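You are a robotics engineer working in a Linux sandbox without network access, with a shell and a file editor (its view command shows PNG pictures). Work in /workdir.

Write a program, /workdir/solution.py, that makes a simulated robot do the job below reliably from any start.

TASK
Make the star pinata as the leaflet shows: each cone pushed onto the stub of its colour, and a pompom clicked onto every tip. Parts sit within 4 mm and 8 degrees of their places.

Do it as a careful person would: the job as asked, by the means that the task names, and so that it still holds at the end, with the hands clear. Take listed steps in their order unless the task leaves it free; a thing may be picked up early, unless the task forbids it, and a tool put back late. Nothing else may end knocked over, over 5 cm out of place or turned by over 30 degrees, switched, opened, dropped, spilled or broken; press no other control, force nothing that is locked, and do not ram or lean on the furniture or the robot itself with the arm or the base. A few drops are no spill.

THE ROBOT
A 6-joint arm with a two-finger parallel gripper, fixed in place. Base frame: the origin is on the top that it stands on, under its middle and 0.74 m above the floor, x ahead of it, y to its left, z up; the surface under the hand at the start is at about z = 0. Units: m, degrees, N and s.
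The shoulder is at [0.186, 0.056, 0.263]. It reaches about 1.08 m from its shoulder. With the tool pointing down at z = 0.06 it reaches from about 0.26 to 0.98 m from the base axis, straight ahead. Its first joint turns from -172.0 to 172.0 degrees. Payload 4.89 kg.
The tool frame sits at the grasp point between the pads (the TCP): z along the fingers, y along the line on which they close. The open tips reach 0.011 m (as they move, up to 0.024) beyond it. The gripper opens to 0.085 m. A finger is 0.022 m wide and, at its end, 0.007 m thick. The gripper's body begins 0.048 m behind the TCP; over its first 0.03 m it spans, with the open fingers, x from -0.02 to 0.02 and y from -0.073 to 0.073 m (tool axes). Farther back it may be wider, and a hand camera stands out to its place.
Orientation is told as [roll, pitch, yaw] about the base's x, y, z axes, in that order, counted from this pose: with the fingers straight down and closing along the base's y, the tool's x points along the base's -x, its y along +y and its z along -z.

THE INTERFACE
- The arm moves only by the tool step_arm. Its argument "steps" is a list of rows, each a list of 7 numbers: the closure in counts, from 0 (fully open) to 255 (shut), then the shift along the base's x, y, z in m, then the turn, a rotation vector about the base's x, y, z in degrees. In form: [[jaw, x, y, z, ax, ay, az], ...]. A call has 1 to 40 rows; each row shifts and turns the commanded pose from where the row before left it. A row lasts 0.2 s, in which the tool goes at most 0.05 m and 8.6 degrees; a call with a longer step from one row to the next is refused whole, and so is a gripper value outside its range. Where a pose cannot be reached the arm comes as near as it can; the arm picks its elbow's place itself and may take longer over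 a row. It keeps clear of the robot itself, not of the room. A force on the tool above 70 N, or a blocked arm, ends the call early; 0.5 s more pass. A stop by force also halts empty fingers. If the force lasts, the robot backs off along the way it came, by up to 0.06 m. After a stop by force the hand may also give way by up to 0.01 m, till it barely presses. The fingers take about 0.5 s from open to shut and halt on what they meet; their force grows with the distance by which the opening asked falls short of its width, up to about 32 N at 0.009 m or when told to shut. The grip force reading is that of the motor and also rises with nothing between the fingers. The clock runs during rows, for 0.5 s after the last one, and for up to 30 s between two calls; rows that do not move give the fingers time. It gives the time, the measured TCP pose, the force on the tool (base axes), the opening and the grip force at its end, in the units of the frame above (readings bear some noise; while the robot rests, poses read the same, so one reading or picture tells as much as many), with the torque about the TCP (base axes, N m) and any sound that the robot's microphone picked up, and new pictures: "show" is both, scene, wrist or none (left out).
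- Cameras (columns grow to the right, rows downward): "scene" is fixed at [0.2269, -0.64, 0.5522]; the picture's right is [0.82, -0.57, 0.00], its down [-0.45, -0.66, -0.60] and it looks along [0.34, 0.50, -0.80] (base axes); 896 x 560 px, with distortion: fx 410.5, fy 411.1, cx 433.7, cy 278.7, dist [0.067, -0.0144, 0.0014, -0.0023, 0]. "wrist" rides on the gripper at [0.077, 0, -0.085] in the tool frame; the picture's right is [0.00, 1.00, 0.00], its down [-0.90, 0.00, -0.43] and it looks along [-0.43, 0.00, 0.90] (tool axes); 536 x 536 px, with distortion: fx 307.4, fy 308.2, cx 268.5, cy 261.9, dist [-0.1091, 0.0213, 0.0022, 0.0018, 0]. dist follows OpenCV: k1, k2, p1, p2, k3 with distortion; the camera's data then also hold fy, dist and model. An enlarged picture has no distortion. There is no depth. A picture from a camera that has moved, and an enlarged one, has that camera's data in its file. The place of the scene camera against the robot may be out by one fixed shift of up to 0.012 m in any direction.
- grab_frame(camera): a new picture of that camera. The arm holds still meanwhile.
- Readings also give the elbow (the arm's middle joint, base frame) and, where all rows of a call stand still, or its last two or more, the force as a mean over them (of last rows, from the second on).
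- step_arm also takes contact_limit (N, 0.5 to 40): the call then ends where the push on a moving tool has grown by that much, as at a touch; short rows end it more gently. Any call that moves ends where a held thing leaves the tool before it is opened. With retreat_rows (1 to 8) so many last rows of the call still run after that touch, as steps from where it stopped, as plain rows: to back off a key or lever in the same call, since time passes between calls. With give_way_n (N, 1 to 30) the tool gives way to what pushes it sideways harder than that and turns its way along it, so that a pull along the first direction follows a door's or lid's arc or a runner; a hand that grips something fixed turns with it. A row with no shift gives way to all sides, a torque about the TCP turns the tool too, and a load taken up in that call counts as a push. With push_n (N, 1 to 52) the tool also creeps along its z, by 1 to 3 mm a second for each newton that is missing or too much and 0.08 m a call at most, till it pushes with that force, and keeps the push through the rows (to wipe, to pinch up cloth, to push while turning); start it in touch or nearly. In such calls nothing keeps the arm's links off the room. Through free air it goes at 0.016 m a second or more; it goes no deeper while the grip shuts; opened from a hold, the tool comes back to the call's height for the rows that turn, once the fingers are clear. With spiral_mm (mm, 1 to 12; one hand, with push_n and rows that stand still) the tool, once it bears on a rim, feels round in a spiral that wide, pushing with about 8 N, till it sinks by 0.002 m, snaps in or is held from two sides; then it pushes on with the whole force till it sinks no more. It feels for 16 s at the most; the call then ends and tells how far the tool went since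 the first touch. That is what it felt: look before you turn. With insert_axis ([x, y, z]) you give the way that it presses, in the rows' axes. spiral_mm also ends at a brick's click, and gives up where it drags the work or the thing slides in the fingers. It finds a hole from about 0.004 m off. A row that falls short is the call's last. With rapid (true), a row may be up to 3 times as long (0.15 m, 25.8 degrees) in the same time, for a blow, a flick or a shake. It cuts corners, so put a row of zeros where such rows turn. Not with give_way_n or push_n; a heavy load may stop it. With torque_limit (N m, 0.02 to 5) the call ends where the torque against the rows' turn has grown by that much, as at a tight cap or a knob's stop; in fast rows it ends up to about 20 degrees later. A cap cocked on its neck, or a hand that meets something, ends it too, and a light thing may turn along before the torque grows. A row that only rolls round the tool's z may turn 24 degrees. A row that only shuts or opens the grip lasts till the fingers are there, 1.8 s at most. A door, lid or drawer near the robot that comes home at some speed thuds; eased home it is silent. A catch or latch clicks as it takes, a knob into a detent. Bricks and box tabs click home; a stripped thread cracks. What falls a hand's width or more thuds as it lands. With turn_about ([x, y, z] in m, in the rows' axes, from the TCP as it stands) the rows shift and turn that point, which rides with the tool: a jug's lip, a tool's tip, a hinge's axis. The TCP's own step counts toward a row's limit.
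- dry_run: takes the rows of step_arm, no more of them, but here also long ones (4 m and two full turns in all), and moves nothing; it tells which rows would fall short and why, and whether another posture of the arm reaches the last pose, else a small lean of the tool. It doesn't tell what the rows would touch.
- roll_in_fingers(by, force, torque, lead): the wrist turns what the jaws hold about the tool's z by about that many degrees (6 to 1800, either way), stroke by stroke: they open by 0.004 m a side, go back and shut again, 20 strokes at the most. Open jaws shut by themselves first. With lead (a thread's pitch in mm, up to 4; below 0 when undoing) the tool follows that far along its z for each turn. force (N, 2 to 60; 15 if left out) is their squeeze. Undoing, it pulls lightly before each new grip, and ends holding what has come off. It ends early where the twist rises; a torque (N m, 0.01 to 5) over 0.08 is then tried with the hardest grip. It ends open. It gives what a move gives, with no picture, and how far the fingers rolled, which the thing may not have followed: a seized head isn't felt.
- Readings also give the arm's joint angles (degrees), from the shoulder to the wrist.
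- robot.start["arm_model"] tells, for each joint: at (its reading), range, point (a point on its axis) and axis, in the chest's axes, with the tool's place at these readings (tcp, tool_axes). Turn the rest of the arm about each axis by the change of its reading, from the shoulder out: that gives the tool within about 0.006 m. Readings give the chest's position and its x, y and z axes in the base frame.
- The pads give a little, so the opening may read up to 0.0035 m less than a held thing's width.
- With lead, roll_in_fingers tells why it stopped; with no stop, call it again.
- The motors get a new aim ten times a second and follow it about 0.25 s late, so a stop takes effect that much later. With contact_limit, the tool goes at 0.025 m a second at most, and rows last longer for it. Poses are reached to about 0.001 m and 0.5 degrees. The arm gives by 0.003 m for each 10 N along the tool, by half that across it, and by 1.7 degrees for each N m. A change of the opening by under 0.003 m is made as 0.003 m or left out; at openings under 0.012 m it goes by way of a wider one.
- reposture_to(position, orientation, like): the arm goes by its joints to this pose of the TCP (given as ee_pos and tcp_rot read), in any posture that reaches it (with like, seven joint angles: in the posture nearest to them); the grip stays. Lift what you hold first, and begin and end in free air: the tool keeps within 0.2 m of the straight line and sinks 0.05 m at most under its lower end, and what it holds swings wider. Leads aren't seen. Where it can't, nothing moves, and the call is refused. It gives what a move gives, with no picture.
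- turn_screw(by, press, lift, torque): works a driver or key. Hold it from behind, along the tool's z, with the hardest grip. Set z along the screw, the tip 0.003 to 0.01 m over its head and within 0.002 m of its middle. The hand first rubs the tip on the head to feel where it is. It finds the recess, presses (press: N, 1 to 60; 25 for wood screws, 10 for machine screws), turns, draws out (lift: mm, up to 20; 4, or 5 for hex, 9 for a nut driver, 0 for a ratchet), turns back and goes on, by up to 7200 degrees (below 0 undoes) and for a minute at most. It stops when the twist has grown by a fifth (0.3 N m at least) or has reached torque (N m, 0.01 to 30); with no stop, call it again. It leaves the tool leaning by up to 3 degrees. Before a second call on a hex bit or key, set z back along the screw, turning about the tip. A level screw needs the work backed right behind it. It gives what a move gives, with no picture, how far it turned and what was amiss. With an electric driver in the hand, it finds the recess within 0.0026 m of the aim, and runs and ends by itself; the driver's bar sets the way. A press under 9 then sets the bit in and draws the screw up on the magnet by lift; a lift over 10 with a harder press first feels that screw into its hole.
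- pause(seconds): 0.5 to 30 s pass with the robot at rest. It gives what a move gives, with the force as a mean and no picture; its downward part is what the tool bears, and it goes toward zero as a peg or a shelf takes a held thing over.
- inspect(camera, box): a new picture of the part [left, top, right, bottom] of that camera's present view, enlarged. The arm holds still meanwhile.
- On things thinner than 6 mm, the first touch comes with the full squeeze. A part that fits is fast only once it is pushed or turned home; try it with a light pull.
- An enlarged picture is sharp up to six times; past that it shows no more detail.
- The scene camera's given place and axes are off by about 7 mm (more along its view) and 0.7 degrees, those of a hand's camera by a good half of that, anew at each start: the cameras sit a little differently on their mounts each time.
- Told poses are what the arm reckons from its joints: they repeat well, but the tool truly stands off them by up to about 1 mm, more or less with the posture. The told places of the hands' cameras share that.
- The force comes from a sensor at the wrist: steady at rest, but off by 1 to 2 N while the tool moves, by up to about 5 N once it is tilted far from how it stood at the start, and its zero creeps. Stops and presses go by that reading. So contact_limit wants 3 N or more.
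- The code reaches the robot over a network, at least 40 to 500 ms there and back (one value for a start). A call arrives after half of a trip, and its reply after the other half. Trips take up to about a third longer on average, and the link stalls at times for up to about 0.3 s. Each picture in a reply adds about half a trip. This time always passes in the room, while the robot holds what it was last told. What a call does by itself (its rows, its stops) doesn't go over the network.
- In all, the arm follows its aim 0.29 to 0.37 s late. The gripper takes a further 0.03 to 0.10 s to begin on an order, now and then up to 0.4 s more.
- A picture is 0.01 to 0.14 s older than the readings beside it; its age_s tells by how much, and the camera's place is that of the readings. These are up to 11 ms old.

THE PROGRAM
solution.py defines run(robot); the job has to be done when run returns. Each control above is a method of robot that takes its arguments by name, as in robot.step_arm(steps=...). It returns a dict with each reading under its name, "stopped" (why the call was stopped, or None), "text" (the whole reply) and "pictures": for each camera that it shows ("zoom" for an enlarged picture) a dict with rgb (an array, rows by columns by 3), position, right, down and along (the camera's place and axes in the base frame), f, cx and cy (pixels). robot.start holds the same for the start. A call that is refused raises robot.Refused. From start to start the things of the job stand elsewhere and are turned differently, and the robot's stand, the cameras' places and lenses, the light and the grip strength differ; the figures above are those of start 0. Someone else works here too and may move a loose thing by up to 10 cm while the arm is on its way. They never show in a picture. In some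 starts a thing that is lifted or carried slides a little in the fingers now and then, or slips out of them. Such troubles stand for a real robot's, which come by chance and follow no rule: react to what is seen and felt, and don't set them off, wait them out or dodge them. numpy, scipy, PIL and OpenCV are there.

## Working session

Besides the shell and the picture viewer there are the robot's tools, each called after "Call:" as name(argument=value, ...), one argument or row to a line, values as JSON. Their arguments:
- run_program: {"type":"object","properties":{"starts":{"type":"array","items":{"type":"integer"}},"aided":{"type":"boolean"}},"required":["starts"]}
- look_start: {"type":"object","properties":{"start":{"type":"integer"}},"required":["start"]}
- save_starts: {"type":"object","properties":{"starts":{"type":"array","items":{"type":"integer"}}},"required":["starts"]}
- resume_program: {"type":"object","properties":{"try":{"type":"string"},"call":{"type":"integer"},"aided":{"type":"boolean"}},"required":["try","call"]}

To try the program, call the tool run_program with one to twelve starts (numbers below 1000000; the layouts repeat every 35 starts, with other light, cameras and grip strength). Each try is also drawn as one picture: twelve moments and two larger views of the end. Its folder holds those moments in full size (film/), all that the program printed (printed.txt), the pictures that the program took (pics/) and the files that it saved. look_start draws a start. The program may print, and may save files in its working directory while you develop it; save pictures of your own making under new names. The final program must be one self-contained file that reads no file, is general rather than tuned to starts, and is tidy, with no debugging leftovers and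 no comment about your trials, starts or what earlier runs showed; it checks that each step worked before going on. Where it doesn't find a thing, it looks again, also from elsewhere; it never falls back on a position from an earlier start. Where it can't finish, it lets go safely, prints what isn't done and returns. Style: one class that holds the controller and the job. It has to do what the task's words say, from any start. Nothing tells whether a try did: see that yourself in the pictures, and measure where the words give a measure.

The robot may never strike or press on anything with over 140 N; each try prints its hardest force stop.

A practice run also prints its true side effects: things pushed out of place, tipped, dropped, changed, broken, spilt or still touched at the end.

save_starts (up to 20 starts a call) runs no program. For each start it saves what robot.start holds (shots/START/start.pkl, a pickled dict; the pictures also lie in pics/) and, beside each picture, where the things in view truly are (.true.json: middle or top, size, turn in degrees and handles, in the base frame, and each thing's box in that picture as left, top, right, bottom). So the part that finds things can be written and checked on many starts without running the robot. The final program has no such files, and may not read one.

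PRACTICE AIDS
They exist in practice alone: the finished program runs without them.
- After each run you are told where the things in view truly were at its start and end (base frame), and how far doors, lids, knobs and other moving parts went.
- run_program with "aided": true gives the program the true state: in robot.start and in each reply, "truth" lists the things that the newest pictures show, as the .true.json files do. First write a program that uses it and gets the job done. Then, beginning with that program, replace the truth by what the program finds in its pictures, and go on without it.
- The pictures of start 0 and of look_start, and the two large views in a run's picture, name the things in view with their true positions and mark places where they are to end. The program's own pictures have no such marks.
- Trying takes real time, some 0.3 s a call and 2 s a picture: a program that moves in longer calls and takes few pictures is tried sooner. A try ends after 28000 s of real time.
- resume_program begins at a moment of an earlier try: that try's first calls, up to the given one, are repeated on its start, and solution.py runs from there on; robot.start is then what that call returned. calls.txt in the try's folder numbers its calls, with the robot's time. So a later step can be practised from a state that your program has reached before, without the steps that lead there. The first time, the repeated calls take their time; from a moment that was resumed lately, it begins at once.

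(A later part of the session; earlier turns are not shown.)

Call:
run_program(
  starts=[73,84,89,90,91,92,93,96,97,99,101,102],
)

```text
start 73: the program ran to its end; ended at 1335 s after 989 calls; force stops 0; side effects: none; picture: runs/058_start73/film.png
truly, at the start (base frame, m): pinata ball middle [0.675, -0.062, 0.092], turned 27.0 degrees; red cone middle [0.53, 0.085, 0.05], turned 155.0 degrees; yellow cone middle [1.015, -0.421, 0.05], turned 90.0 degrees; blue cone middle [0.593, -0.179, 0.05], turned -63.0 degrees; orange cone middle [0.505, -0.213, 0.05], turned -53.0 degrees; green cone middle [0.497, -0.112, 0.05], turned -122.0 degrees; purple cone middle [0.87, -0.445, 0.05], turned -118.0 degrees; pink cone middle [0.404, 0.11, 0.05], turned 152.0 degrees; gold rosette middle [0.911, -0.219, 0.005], turned 0.0 degrees; white pompom middle [0.628, -0.236, 0.013], turned 142.0 degrees; white pompom middle [0.794, -0.217, 0.013], turned 128.0 degrees; white pompom middle [0.831, -0.092, 0.013], turned 174.0 degrees; white pompom middle [0.513, 0.271, 0.013], turned -79.0 degrees; white pompom middle [0.35, -0.135, 0.013], turned -44.0 degrees; white pompom middle [0.449, 0.254, 0.013], turned -34.0 degrees; white pompom middle [0.342, 0.146, 0.013], turned 50.0 degrees
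truly, at the end (base frame, m): pinata ball middle [0.691, -0.08, 0.092], turned 27.0 degrees; red cone middle [0.784, -0.031, 0.117], turned -53.0 degrees; yellow cone middle [0.697, 0.025, 0.117], turned 177.0 degrees; blue cone middle [0.602, -0.023, 0.117], turned -40.0 degrees; orange cone middle [0.597, -0.129, 0.117], turned -76.0 degrees; green cone middle [0.686, -0.185, 0.117], turned -179.0 degrees; purple cone middle [0.78, -0.137, 0.117], turned -111.0 degrees; pink cone middle [0.691, -0.08, 0.213], turned 117.0 degrees; gold rosette middle [0.691, -0.079, 0.159], turned 0.0 degrees; white pompom middle [0.552, -0.153, 0.123], turned -78.0 degrees; white pompom middle [0.558, 0.005, 0.123], turned -135.0 degrees; white pompom middle [0.691, -0.08, 0.264], turned 177.0 degrees; white pompom middle [0.829, -0.006, 0.124], turned 90.0 degrees; white pompom middle [0.684, -0.236, 0.123], turned 0.0 degrees; white pompom middle [0.823, -0.165, 0.123], turned -133.0 degrees; white pompom middle [0.701, 0.077, 0.124], turned -2.0 degrees
fitted 15 clicked 7 setbacks 0 pics 166 cpu 50

start 84: the program ran to its end; ended at 1725 s after 1189 calls; force stops 0; side effects: none; picture: runs/058_start84/film.png
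truly, at the start (base frame, m): pinata ball middle [0.361, -0.578, 0.092], turned 157.0 degrees; red cone middle [0.226, -0.396, 0.05], turned 105.0 degrees; yellow cone middle [0.39, -0.93, 0.05], turned -5.0 degrees; blue cone middle [0.41, -0.318, 0.05], turned -133.0 degrees; orange cone middle [0.35, -0.732, 0.05], turned -108.0 degrees; green cone middle [0.494, -0.27, 0.05], turned -20.0 degrees; purple cone middle [0.443, -0.808, 0.05], turned -128.0 degrees; pink cone middle [0.198, -0.482, 0.05], turned -75.0 degrees; gold rosette middle [0.539, -0.74, 0.005], turned -43.0 degrees; white pompom middle [0.28, -0.723, 0.013], turned -61.0 degrees; white pompom middle [0.229, -0.88, 0.013], turned 30.0 degrees; white pompom middle [0.362, -0.844, 0.013], turned -156.0 degrees; white pompom middle [0.287, -0.266, 0.013], turned 12.0 degrees; white pompom middle [0.446, -0.446, 0.013], turned 15.0 degrees; white pompom middle [0.236, -0.192, 0.013], turned 32.0 degrees; white pompom middle [0.341, -0.383, 0.013], turned -129.0 degrees
truly, at the end (base frame, m): pinata ball middle [0.355, -0.567, 0.092], turned 151.0 degrees; red cone middle [0.263, -0.515, 0.117], turned 65.0 degrees; yellow cone middle [0.264, -0.62, 0.117], turned -71.0 degrees; blue cone middle [0.356, -0.672, 0.117], turned 1.0 degrees; orange cone middle [0.446, -0.619, 0.117], turned -130.0 degrees; green cone middle [0.445, -0.512, 0.117], turned 132.0 degrees; purple cone middle [0.353, -0.461, 0.117], turned -11.0 degrees; pink cone middle [0.354, -0.567, 0.213], turned -47.0 degrees; gold rosette middle [0.354, -0.567, 0.159], turned -50.0 degrees; white pompom middle [0.218, -0.489, 0.123], turned 57.0 degrees; white pompom middle [0.219, -0.647, 0.123], turned -9.0 degrees;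 white pompom middle [0.49, -0.646, 0.125], turned 77.0 degrees; white pompom middle [0.354, -0.567, 0.264], turned 59.0 degrees; white pompom middle [0.488, -0.485, 0.124], turned 152.0 degrees; white pompom middle [0.356, -0.724, 0.123], turned -177.0 degrees; white pompom middle [0.353, -0.41, 0.123], turned 95.0 degrees
fitted 15 clicked 7 setbacks 2 pics 202 cpu 66

start 89: the program ran to its end; ended at 1618 s after 1060 calls; force stops 0; side effects: none; picture: runs/058_start89/film.png
truly, at the start (base frame, m): pinata ball middle [0.565, -0.366, 0.092], turned -54.0 degrees; red cone middle [0.733, -0.314, 0.05], turned 71.0 degrees; yellow cone middle [0.128, -0.438, 0.05], turned 55.0 degrees; blue cone middle [0.995, -0.366, 0.05], turned -103.0 degrees; orange cone middle [0.357, -0.451, 0.05], turned 7.0 degrees; green cone middle [0.64, -0.532, 0.05], turned 1.0 degrees; purple cone middle [0.217, -0.281, 0.05], turned -139.0 degrees; pink cone middle [0.857, -0.497, 0.05], turned 84.0 degrees; gold rosette middle [0.387, -0.2, 0.005], turned 34.0 degrees; white pompom middle [0.328, -0.308, 0.013], turned -14.0 degrees; white pompom middle [0.474, -0.538, 0.013], turned 106.0 degrees; white pompom middle [0.536, -0.506, 0.013], turned -127.0 degrees; white pompom middle [0.836, -0.178, 0.013], turned -134.0 degrees; white pompom middle [0.766, -0.562, 0.013], turned -116.0 degrees; white pompom middle [0.724, -0.218, 0.013], turned -59.0 degrees; white pompom middle [0.757, -0.413, 0.013], turned -92.0 degrees
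truly, at the end (base frame, m): pinata ball middle [0.569, -0.36, 0.092], turned -63.0 degrees; red cone middle [0.617, -0.454, 0.117], turned -140.0 degrees; yellow cone middle [0.674, -0.366, 0.117], turned -97.0 degrees; blue cone middle [0.626, -0.272, 0.118], turned 149.0 degrees; orange cone middle [0.521, -0.266, 0.117], turned 57.0 degrees; green cone middle [0.464, -0.354, 0.117], turned 93.0 degrees; purple cone middle [0.512, -0.449, 0.117], turned -32.0 degrees; pink cone middle [0.569, -0.359, 0.213], turned 87.0 degrees; gold rosette middle [0.569, -0.359, 0.159], turned 35.0 degrees; white pompom middle [0.569, -0.359, 0.264], turned -33.0 degrees; white pompom middle [0.486, -0.493, 0.124], turned -33.0 degrees; white pompom middle [0.64, -0.5, 0.123], turned 67.0 degrees; white pompom middle [0.725, -0.369, 0.124], turned -90.0 degrees; white pompom middle [0.654, -0.229, 0.125], turned -45.0 degrees; white pompom middle [0.498, -0.22, 0.125], turned -158.0 degrees; white pompom middle [0.413, -0.351, 0.124], turned -109.0 degrees
fitted 15 clicked 7 setbacks 0 pics 178 cpu 53

start 90: the program ran to its end; ended at 1624 s after 1143 calls; force stops 0; side effects: none; picture: runs/058_start90/film.png
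truly, at the start (base frame, m): pinata ball middle [0.628, -0.261, 0.092], turned 128.0 degrees; red cone middle [0.587, -0.478, 0.05], turned -82.0 degrees; yellow cone middle [0.254, -0.266, 0.05], turned 107.0 degrees; blue cone middle [0.934, -0.35, 0.05], turned 164.0 degrees; orange cone middle [0.354, -0.339, 0.05], turned 117.0 degrees; green cone middle [0.82, -0.284, 0.05], turned -70.0 degrees; purple cone middle [0.469, -0.407, 0.05], turned 151.0 degrees; pink cone middle [0.86, -0.391, 0.05], turned 96.0 degrees; gold rosette middle [0.341, -0.252, 0.005], turned -2.0 degrees; white pompom middle [0.458, -0.285, 0.013], turned 171.0 degrees; white pompom middle [0.454, -0.206, 0.013], turned 100.0 degrees; white pompom middle [0.104, -0.36, 0.013], turned -39.0 degrees; white pompom middle [0.665, -0.428, 0.013], turned -113.0 degrees; white pompom middle [0.914, -0.158, 0.013], turned -133.0 degrees; white pompom middle [0.951, -0.27, 0.013], turned 28.0 degrees; white pompom middle [0.724, -0.434, 0.013], turned 49.0 degrees
truly, at the end (base frame, m): pinata ball middle [0.587, -0.35, 0.092], turned 119.0 degrees; red cone middle [0.536, -0.258, 0.117], turned 25.0 degrees; yellow cone middle [0.482, -0.35, 0.117], turned 126.0 degrees; blue cone middle [0.533, -0.44, 0.117], turned 145.0 degrees; orange cone middle [0.638, -0.442, 0.117], turned 27.0 degrees; green cone middle [0.693, -0.351, 0.117], turned -106.0 degrees; purple cone middle [0.641, -0.26, 0.117], turned 145.0 degrees; pink cone middle [0.587, -0.35, 0.213], turned 99.0 degrees; gold rosette middle [0.587, -0.351, 0.159], turned 22.0 degrees; white pompom middle [0.587, -0.35, 0.264], turned 172.0 degrees; white pompom middle [0.506, -0.484, 0.123], turned -34.0 degrees; white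 pompom middle [0.744, -0.35, 0.123], turned -92.0 degrees; white pompom middle [0.668, -0.216, 0.123], turned 142.0 degrees; white pompom middle [0.431, -0.35, 0.124], turned -76.0 degrees; white pompom middle [0.663, -0.487, 0.125], turned -143.0 degrees; white pompom middle [0.51, -0.213, 0.123], turned 0.0 degrees
fitted 15 clicked 7 setbacks 2 pics 200 cpu 65

start 91: the program ran to its end; ended at 1389 s after 1024 calls; force stops 0; side effects: none; picture: runs/058_start91/film.png
truly, at the start (base frame, m): pinata ball middle [0.441, -0.381, 0.092], turned -21.0 degrees; red cone middle [0.778, -0.323, 0.05], turned -110.0 degrees; yellow cone middle [0.33, -0.077, 0.05], turned 149.0 degrees; blue cone middle [0.668, -0.397, 0.05], turned 4.0 degrees; orange cone middle [0.352, -0.204, 0.05], turned -135.0 degrees; green cone middle [0.536, -0.126, 0.05], turned -64.0 degrees; purple cone middle [0.54, -0.228, 0.05], turned -107.0 degrees; pink cone middle [0.668, -0.251, 0.05], turned -105.0 degrees; gold rosette middle [0.428, -0.08, 0.005], turned -102.0 degrees; white pompom middle [0.192, -0.27, 0.013], turned -114.0 degrees; white pompom middle [0.416, -0.239, 0.013], turned -171.0 degrees; white pompom middle [0.658, -0.335, 0.013], turned 168.0 degrees; white pompom middle [0.883, -0.174, 0.013], turned -119.0 degrees; white pompom middle [0.805, -0.42, 0.013], turned 57.0 degrees; white pompom middle [0.641, -0.188, 0.013], turned 79.0 degrees; white pompom middle [0.945, -0.074, 0.013], turned -18.0 degrees
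truly, at the end (base frame, m): pinata ball middle [0.444, -0.38, 0.092], turned -25.0 degrees; red cone middle [0.539, -0.425, 0.117], turned 23.0 degrees; yellow cone middle [0.529, -0.319, 0.117], turned -20.0 degrees; blue cone middle [0.433, -0.275, 0.117], turned 10.0 degrees; orange cone middle [0.348, -0.335, 0.117], turned -28.0 degrees; green cone middle [0.357, -0.44, 0.117], turned -52.0 degrees; purple cone middle [0.452, -0.485, 0.117], turned -48.0 degrees; pink cone middle [0.443, -0.38, 0.213], turned -123.0 degrees; gold rosette middle [0.443, -0.38, 0.159], turned -135.0 degrees; white pompom middle [0.585, -0.448, 0.124], turned 75.0 degrees; white pompom middle [0.301, -0.314, 0.123], turned -116.0 degrees; white pompom middle [0.455, -0.536, 0.124], turned -159.0 degrees; white pompom middle [0.443, -0.38, 0.264], turned -150.0 degrees; white pompom middle [0.427, -0.224, 0.123], turned -35.0 degrees; white pompom middle [0.315, -0.47, 0.124], turned 113.0 degrees; white pompom middle [0.57, -0.288, 0.125], turned -53.0 degrees
fitted 15 clicked 7 setbacks 0 pics 171 cpu 51

start 92: the program ran to its end; ended at 1873 s after 1124 calls; force stops 0; side effects: none; picture: runs/058_start92/film.png
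truly, at the start (base frame, m): pinata ball middle [0.258, 0.618, 0.092], turned -171.0 degrees; red cone middle [0.397, 0.445, 0.05], turned 111.0 degrees; yellow cone middle [0.389, 0.177, 0.05], turned -51.0 degrees; blue cone middle [0.032, 0.486, 0.05], turned 73.0 degrees; orange cone middle [0.081, 0.253, 0.05], turned -158.0 degrees; green cone middle [0.055, 0.604, 0.05], turned -120.0 degrees; purple cone middle [0.193, 0.491, 0.05], turned -66.0 degrees; pink cone middle [0.258, 0.817, 0.05], turned -159.0 degrees; gold rosette middle [0.227, 0.115, 0.005], turned 31.0 degrees; white pompom middle [0.369, 0.039, 0.013], turned -54.0 degrees; white pompom middle [0.252, 0.335, 0.013], turned -42.0 degrees; white pompom middle [0.133, 0.459, 0.013], turned -61.0 degrees; white pompom middle [0.37, 0.91, 0.013], turned 99.0 degrees; white pompom middle [0.309, 0.74, 0.013], turned 133.0 degrees; white pompom middle [0.1, 0.774, 0.013], turned -137.0 degrees; white pompom middle [0.177, 0.849, 0.013], turned 53.0 degrees
truly, at the end (base frame, m): pinata ball middle [0.259, 0.598, 0.092], turned -142.0 degrees; red cone middle [0.175, 0.534, 0.117], turned 117.0 degrees; yellow cone middle [0.274, 0.494, 0.117], turned -1.0 degrees; blue cone middle [0.357, 0.559, 0.117], turned 79.0 degrees; orange cone middle [0.342, 0.663, 0.117], turned -40.0 degrees; green cone middle [0.245, 0.703, 0.117], turned 23.0 degrees; purple cone middle [0.162, 0.639, 0.117], turned -113.0 degrees; pink cone middle [0.259, 0.598, 0.213], turned -159.0 degrees; gold rosette middle [0.259, 0.598, 0.159], turned 90.0 degrees; white pompom middle [0.405, 0.541, 0.124], turned 71.0 degrees; white pompom middle [0.239, 0.754, 0.124], turned -156.0 degrees; white pompom middle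 [0.134, 0.504, 0.123], turned 18.0 degrees; white pompom middle [0.115, 0.659, 0.123], turned 76.0 degrees; white pompom middle [0.259, 0.598, 0.264], turned -98.0 degrees; white pompom middle [0.383, 0.694, 0.123], turned -52.0 degrees; white pompom middle [0.281, 0.443, 0.124], turned 4.0 degrees
fitted 15 clicked 7 setbacks 2 pics 193 cpu 61

start 93: the program ran to its end; ended at 1580 s after 1108 calls; force stops 0; side effects: none; picture: runs/058_start93/film.png
truly, at the start (base frame, m): pinata ball middle [0.59, -0.503, 0.092], turned 4.0 degrees; red cone middle [0.825, -0.29, 0.05], turned 11.0 degrees; yellow cone middle [0.314, -0.489, 0.05], turned -130.0 degrees; blue cone middle [0.899, -0.251, 0.05], turned 116.0 degrees; orange cone middle [0.15, -0.35, 0.05], turned 96.0 degrees; green cone middle [0.718, -0.283, 0.05], turned 85.0 degrees; purple cone middle [0.437, -0.215, 0.05], turned 133.0 degrees; pink cone middle [0.697, -0.209, 0.05], turned 76.0 degrees; gold rosette middle [0.583, -0.337, 0.005], turned 51.0 degrees; white pompom middle [0.336, -0.403, 0.013], turned 57.0 degrees; white pompom middle [0.184, -0.477, 0.013], turned -156.0 degrees; white pompom middle [0.489, -0.305, 0.013], turned -120.0 degrees; white pompom middle [0.546, -0.207, 0.013], turned 146.0 degrees; white pompom middle [0.666, -0.374, 0.013], turned 136.0 degrees; white pompom middle [0.902, -0.417, 0.013], turned 31.0 degrees; white pompom middle [0.721, -0.485, 0.013], turned -175.0 degrees
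truly, at the end (base frame, m): pinata ball middle [0.525, -0.449, 0.092], turned -13.0 degrees; red cone middle [0.628, -0.472, 0.117], turned -99.0 degrees; yellow cone middle [0.596, -0.371, 0.117], turned 148.0 degrees; blue cone middle [0.495, -0.348, 0.117], turned -171.0 degrees; orange cone middle [0.423, -0.426, 0.117], turned 81.0 degrees; green cone middle [0.454, -0.526, 0.117], turned 149.0 degrees; purple cone middle [0.558, -0.549, 0.117], turned 18.0 degrees; pink cone middle [0.525, -0.448, 0.213], turned 62.0 degrees; gold rosette middle [0.525, -0.448, 0.159], turned 147.0 degrees; white pompom middle [0.63, -0.332, 0.124], turned 129.0 degrees; white pompom middle [0.525, -0.448, 0.264], turned -168.0 degrees; white pompom middle [0.373, -0.415, 0.124], turned -121.0 degrees; white pompom middle [0.48, -0.299, 0.125], turned 30.0 degrees; white pompom middle [0.678, -0.484, 0.123], turned -105.0 degrees; white pompom middle [0.419, -0.564, 0.123], turned -40.0 degrees; white pompom middle [0.574, -0.598, 0.124], turned -127.0 degrees
fitted 15 clicked 7 setbacks 1 pics 173 cpu 53

start 96: the program ran to its end; ended at 1384 s after 1023 calls; force stops 0; side effects: none; picture: runs/058_start96/film.png
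truly, at the start (base frame, m): pinata ball middle [0.512, -0.437, 0.092], turned 72.0 degrees; red cone middle [0.7, -0.206, 0.05], turned -66.0 degrees; yellow cone middle [0.491, -0.265, 0.05], turned -2.0 degrees; blue cone middle [0.791, -0.48, 0.05], turned -111.0 degrees; orange cone middle [0.272, -0.369, 0.05], turned 88.0 degrees; green cone middle [0.65, -0.315, 0.05], turned -48.0 degrees; purple cone middle [0.286, -0.238, 0.05], turned -13.0 degrees; pink cone middle [0.693, -0.487, 0.05], turned 5.0 degrees; gold rosette middle [0.357, -0.345, 0.005], turned 163.0 degrees; white pompom middle [0.261, -0.308, 0.013], turned 1.0 degrees; white pompom middle [0.173, -0.366, 0.013], turned -55.0 degrees; white pompom middle [0.198, -0.458, 0.013], turned -88.0 degrees; white pompom middle [0.728, -0.367, 0.013], turned 55.0 degrees; white pompom middle [0.597, -0.249, 0.013], turned 21.0 degrees; white pompom middle [0.778, -0.311, 0.013], turned 29.0 degrees; white pompom middle [0.909, -0.203, 0.013], turned -140.0 degrees
truly, at the end (base frame, m): pinata ball middle [0.493, -0.445, 0.092], turned 58.0 degrees; red cone middle [0.548, -0.355, 0.117], turned -28.0 degrees; yellow cone middle [0.445, -0.351, 0.117], turned -137.0 degrees; blue cone middle [0.387, -0.44, 0.117], turned 100.0 degrees; orange cone middle [0.436, -0.534, 0.117], turned 160.0 degrees; green cone middle [0.543, -0.537, 0.117], turned 28.0 degrees; purple cone middle [0.598, -0.45, 0.117], turned 103.0 degrees; pink cone middle [0.492, -0.445, 0.213], turned 3.0 degrees; gold rosette middle [0.492, -0.445, 0.159], turned 178.0 degrees; white pompom middle [0.649, -0.453, 0.124], turned -95.0 degrees; white pompom middle [0.492, -0.445, 0.264], turned -87.0 degrees; white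 pompom middle [0.575, -0.311, 0.124], turned -43.0 degrees; white pompom middle [0.422, -0.305, 0.123], turned -101.0 degrees; white pompom middle [0.568, -0.582, 0.123], turned -151.0 degrees; white pompom middle [0.336, -0.438, 0.123], turned -88.0 degrees; white pompom middle [0.409, -0.577, 0.123], turned 53.0 degrees
fitted 15 clicked 7 setbacks 0 pics 167 cpu 50

start 97: the program ran to its end; ended at 1650 s after 1105 calls; force stops 0; side effects: none; picture: runs/058_start97/film.png
truly, at the start (base frame, m): pinata ball middle [0.473, -0.537, 0.092], turned -63.0 degrees; red cone middle [0.244, -0.308, 0.05], turned 166.0 degrees; yellow cone middle [0.278, -0.483, 0.05], turned -3.0 degrees; blue cone middle [0.339, -0.186, 0.05], turned -86.0 degrees; orange cone middle [0.484, -0.808, 0.05], turned 114.0 degrees; green cone middle [0.358, 0.005, 0.05], turned 11.0 degrees; purple cone middle [0.306, -0.553, 0.05], turned -65.0 degrees; pink cone middle [0.484, -0.177, 0.05], turned -126.0 degrees; gold rosette middle [0.318, -0.787, 0.005], turned -149.0 degrees; white pompom middle [0.223, -0.854, 0.013], turned -118.0 degrees; white pompom middle [0.367, -0.882, 0.013], turned 111.0 degrees; white pompom middle [0.255, -0.662, 0.013], turned 99.0 degrees; white pompom middle [0.523, -0.317, 0.013], turned -21.0 degrees; white pompom middle [0.379, -0.375, 0.013], turned -75.0 degrees; white pompom middle [0.264, -0.094, 0.013], turned 174.0 degrees; white pompom middle [0.279, -0.408, 0.013], turned -77.0 degrees
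truly, at the end (base frame, m): pinata ball middle [0.47, -0.498, 0.092], turned -82.0 degrees; red cone middle [0.483, -0.603, 0.117], turned -157.0 degrees; yellow cone middle [0.568, -0.538, 0.117], turned -112.0 degrees; blue cone middle [0.553, -0.433, 0.117], turned 139.0 degrees; orange cone middle [0.455, -0.394, 0.117], turned -172.0 degrees; green cone middle [0.373, -0.457, 0.117], turned 21.0 degrees; purple cone middle [0.388, -0.563, 0.117], turned 110.0 degrees; pink cone middle [0.471, -0.498, 0.213], turned 161.0 degrees; gold rosette middle [0.471, -0.498, 0.159], turned -129.0 degrees; white pompom middle [0.447, -0.343, 0.124], turned -157.0 degrees; white pompom middle [0.471, -0.498, 0.264], turned 120.0 degrees; white pompom middle [0.616, -0.556, 0.124], turned -108.0 degrees; white pompom middle [0.326, -0.437, 0.124], turned -98.0 degrees; white pompom middle [0.348, -0.596, 0.124], turned -62.0 degrees; white pompom middle [0.593, -0.4, 0.124], turned 103.0 degrees; white pompom middle [0.489, -0.654, 0.123], turned 7.0 degrees
fitted 15 clicked 7 setbacks 3 pics 189 cpu 59

start 99: the program ran to its end; ended at 1896 s after 1069 calls; force stops 0; side effects: none; picture: runs/058_start99/film.png
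truly, at the start (base frame, m): pinata ball middle [0.329, -0.52, 0.092], turned 94.0 degrees; red cone middle [0.542, -0.284, 0.05], turned -171.0 degrees; yellow cone middle [0.525, -0.573, 0.05], turned 148.0 degrees; blue cone middle [0.288, -0.35, 0.05], turned -148.0 degrees; orange cone middle [0.445, -0.67, 0.05], turned 101.0 degrees; green cone middle [0.265, -0.226, 0.05], turned -130.0 degrees; purple cone middle [0.212, -0.488, 0.05], turned 78.0 degrees; pink cone middle [0.344, -0.031, 0.05], turned -166.0 degrees; gold rosette middle [0.207, -0.665, 0.005], turned 179.0 degrees; white pompom middle [0.343, -0.796, 0.013], turned -96.0 degrees; white pompom middle [0.503, -0.475, 0.013], turned 31.0 degrees; white pompom middle [0.358, -0.686, 0.013], turned 63.0 degrees; white pompom middle [0.452, -0.144, 0.013], turned -165.0 degrees; white pompom middle [0.325, -0.249, 0.013], turned -77.0 degrees; white pompom middle [0.281, -0.006, 0.013], turned -67.0 degrees; white pompom middle [0.46, 0.104, 0.013], turned 93.0 degrees
truly, at the end (base frame, m): pinata ball middle [0.329, -0.56, 0.092], turned 84.0 degrees; red cone middle [0.339, -0.455, 0.117], turned -176.0 degrees; yellow cone middle [0.243, -0.498, 0.117], turned 57.0 degrees; blue cone middle [0.233, -0.604, 0.117], turned 162.0 degrees; orange cone middle [0.319, -0.665, 0.117], turned -11.0 degrees; green cone middle [0.414, -0.622, 0.117], turned 50.0 degrees; purple cone middle [0.424, -0.516, 0.117], turned -21.0 degrees; pink cone middle [0.328, -0.56, 0.213], turned -165.0 degrees; gold rosette middle [0.328, -0.56, 0.159], turned -170.0 degrees; white pompom middle [0.47, -0.493, 0.124], turned -67.0 degrees; white pompom middle [0.186, -0.626, 0.123], turned -59.0 degrees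; white pompom middle [0.343, -0.404, 0.124], turned 47.0 degrees; white pompom middle [0.328, -0.56, 0.264], turned -153.0 degrees; white pompom middle [0.202, -0.469, 0.124], turned -17.0 degrees; white pompom middle [0.315, -0.716, 0.124], turned 8.0 degrees; white pompom middle [0.455, -0.652, 0.123], turned -122.0 degrees
fitted 15 clicked 7 setbacks 1 pics 184 cpu 101

start 101: the program ran to its end; ended at 1442 s after 1061 calls; force stops 0; side effects: none; picture: runs/058_start101/film.png
truly, at the start (base frame, m): pinata ball middle [0.454, -0.274, 0.092], turned -163.0 degrees; red cone middle [0.961, -0.411, 0.05], turned 30.0 degrees; yellow cone middle [0.308, -0.338, 0.05], turned 160.0 degrees; blue cone middle [0.824, -0.391, 0.05], turned -149.0 degrees; orange cone middle [0.068, -0.452, 0.05], turned -163.0 degrees; green cone middle [0.806, -0.47, 0.05], turned 76.0 degrees; purple cone middle [0.488, -0.461, 0.05], turned 64.0 degrees; pink cone middle [0.604, -0.387, 0.05], turned -59.0 degrees; gold rosette middle [0.156, -0.245, 0.005], turned -174.0 degrees; white pompom middle [0.198, -0.413, 0.013], turned -92.0 degrees; white pompom middle [0.06, -0.363, 0.013], turned -145.0 degrees; white pompom middle [0.277, -0.404, 0.013], turned -152.0 degrees; white pompom middle [0.664, -0.46, 0.013], turned 35.0 degrees; white pompom middle [0.425, -0.545, 0.013], turned 129.0 degrees; white pompom middle [0.849, -0.548, 0.013], turned -103.0 degrees; white pompom middle [0.596, -0.449, 0.013], turned -7.0 degrees
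truly, at the end (base frame, m): pinata ball middle [0.426, -0.37, 0.092], turned 178.0 degrees; red cone middle [0.32, -0.366, 0.117], turned -179.0 degrees; yellow cone middle [0.37, -0.459, 0.117], turned -23.0 degrees; blue cone middle [0.474, -0.464, 0.117], turned 155.0 degrees; orange cone middle [0.531, -0.375, 0.117], turned 81.0 degrees; green cone middle [0.483, -0.282, 0.117], turned 139.0 degrees; purple cone middle [0.376, -0.277, 0.117], turned 39.0 degrees; pink cone middle [0.426, -0.371, 0.213], turned -69.0 degrees; gold rosette middle [0.426, -0.371, 0.159], turned -141.0 degrees; white pompom middle [0.269, -0.363, 0.123], turned -95.0 degrees; white pompom middle [0.582, -0.377, 0.124], turned 90.0 degrees; white pompom middle [0.352, -0.232, 0.124], turned -137.0 degrees; white pompom middle [0.426, -0.371, 0.264], turned 21.0 degrees; white pompom middle [0.343, -0.503, 0.124], turned -29.0 degrees; white pompom middle [0.511, -0.239, 0.125], turned -37.0 degrees; white pompom middle [0.496, -0.51, 0.124], turned 135.0 degrees
fitted 15 clicked 7 setbacks 1 pics 178 cpu 83

start 102: the program ran to its end; ended at 1826 s after 1057 calls; force stops 0; side effects: none; picture: runs/058_start102/film.png
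truly, at the start (base frame, m): pinata ball middle [0.333, -0.355, 0.092], turned -165.0 degrees; red cone middle [0.664, -0.472, 0.05], turned -147.0 degrees; yellow cone middle [0.469, -0.184, 0.05], turned -89.0 degrees; blue cone middle [0.604, -0.133, 0.05], turned 175.0 degrees; orange cone middle [0.468, -0.326, 0.05], turned -106.0 degrees; green cone middle [0.907, -0.128, 0.05], turned 104.0 degrees; purple cone middle [0.549, -0.319, 0.05], turned 132.0 degrees; pink cone middle [0.775, -0.237, 0.05], turned -16.0 degrees; gold rosette middle [0.269, -0.145, 0.005], turned -164.0 degrees; white pompom middle [0.133, -0.418, 0.013], turned -81.0 degrees; white pompom middle [0.526, -0.476, 0.013], turned 154.0 degrees; white pompom middle [0.462, -0.429, 0.013], turned 47.0 degrees; white pompom middle [0.597, -0.247, 0.013], turned -103.0 degrees; white pompom middle [0.84, -0.467, 0.013], turned 110.0 degrees; white pompom middle [0.682, -0.222, 0.013], turned -123.0 degrees; white pompom middle [0.858, -0.406, 0.013], turned -107.0 degrees
truly, at the end (base frame, m): pinata ball middle [0.322, -0.34, 0.092], turned 176.0 degrees; red cone middle [0.217, -0.332, 0.117], turned -90.0 degrees; yellow cone middle [0.264, -0.428, 0.117], turned -23.0 degrees; blue cone middle [0.369, -0.434, 0.117], turned 26.0 degrees; orange cone middle [0.427, -0.347, 0.117], turned 87.0 degrees; green cone middle [0.38, -0.252, 0.117], turned 134.0 degrees; purple cone middle [0.276, -0.245, 0.117], turned 30.0 degrees; pink cone middle [0.322, -0.34, 0.213], turned -34.0 degrees; gold rosette middle [0.322, -0.34, 0.159], turned -173.0 degrees; white pompom middle [0.409, -0.209, 0.123], turned -46.0 degrees; white pompom middle [0.322, -0.34, 0.264], turned 146.0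 degrees; white pompom middle [0.166, -0.327, 0.124], turned -40.0 degrees; white pompom middle [0.255, -0.198, 0.124], turned 16.0 degrees; white pompom middle [0.393, -0.48, 0.124], turned 175.0 degrees; white pompom middle [0.237, -0.472, 0.124], turned 3.0 degrees; white pompom middle [0.479, -0.35, 0.123], turned -86.0 degrees
fitted 15 clicked 7 setbacks 3 pics 181 cpu 56
```

```bash
cd /workdir; for d in runs/058_*; do echo $d; grep -E "SETBACK|PROUD|STRUCK" $d/log.txt | cut -c1-110; done; ls; wc -l src/*.py
```

```text
runs/058_start101
[1186] SETBACK the pompom is not where it was ['advance:2000', 'fetch:1967', 'g:2092', 'pick:1623']
runs/058_start102
[1317] SETBACK the pompom has not clicked ['advance:2085', 'advance:1995', 'g:2092', 'click:1834']
[1538] SETBACK the pompom has not clicked ['advance:2085', 'advance:1995', 'g:2092', 'click:1834']
[1653] SETBACK the pompom has not clicked ['advance:2085', 'advance:1995', 'g:2092', 'click:1834']
[1791] PROUD yellow
[1811] PROUD orange
runs/058_start73
[1319] PROUD blue
runs/058_start84
[1058] SETBACK the pompom has not clicked ['advance:2085', 'advance:1995', 'g:2092', 'click:1834']
[1460] SETBACK the pompom is not where it was ['advance:2000', 'fetch:1967', 'g:2092', 'pick:1623']
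runs/058_start89
runs/058_start90
[92] SETBACK the pictures of the ball disagree ['advance:2085', 'advance:1981', 'g:2092', 'calibrate:1574']
[1073] SETBACK the pompom has not clicked ['advance:2085', 'advance:1995', 'g:2092', 'click:1834']
runs/058_start91
runs/058_start92
[387] SETBACK the cone has slipped from the fingers ['travel:1149', 'send:2060', 'send:993', 'note:986']
[1483] SETBACK the pompom has not clicked ['advance:2085', 'advance:1995', 'g:2092', 'click:1834']
runs/058_start93
[1299] SETBACK the pompom has not clicked ['advance:2085', 'advance:1995', 'g:2092', 'click:1834']
runs/058_start96
runs/058_start97
[1040] SETBACK the pompom is not where it was ['advance:2000', 'fetch:1967', 'g:2092', 'pick:1623']
[1278] SETBACK the pompom has slipped from the fingers ['travel:1149', 'send:2060', 'send:993', 'note:986']
[1406] SETBACK the pompom has slipped from the fingers ['travel:1149', 'send:2060', 'send:993', 'note:986']
runs/058_start99
[744] SETBACK the cone is not where it was ['advance:2000', 'fetch:1967', 'g:2092', 'pick:1623']
__pycache__
build.sh
pics
runs
shots
solution.py
src
src_ctx10a
src_ctx10b
src_ctx11a
src_ctx5
src_ctx7a
src_ctx8a
src_ctx9a
src_ctx9b
start0
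tmp
   312 src/a_head.py
   594 src/b_vision.py
   244 src/c_motion.py
   208 src/d_plan.py
   233 src/e_look.py
   445 src/f_job.py
    48 src/x_exp.py
     4 src/y_exp.py
   130 src/z_debug.py
  2218 total
```

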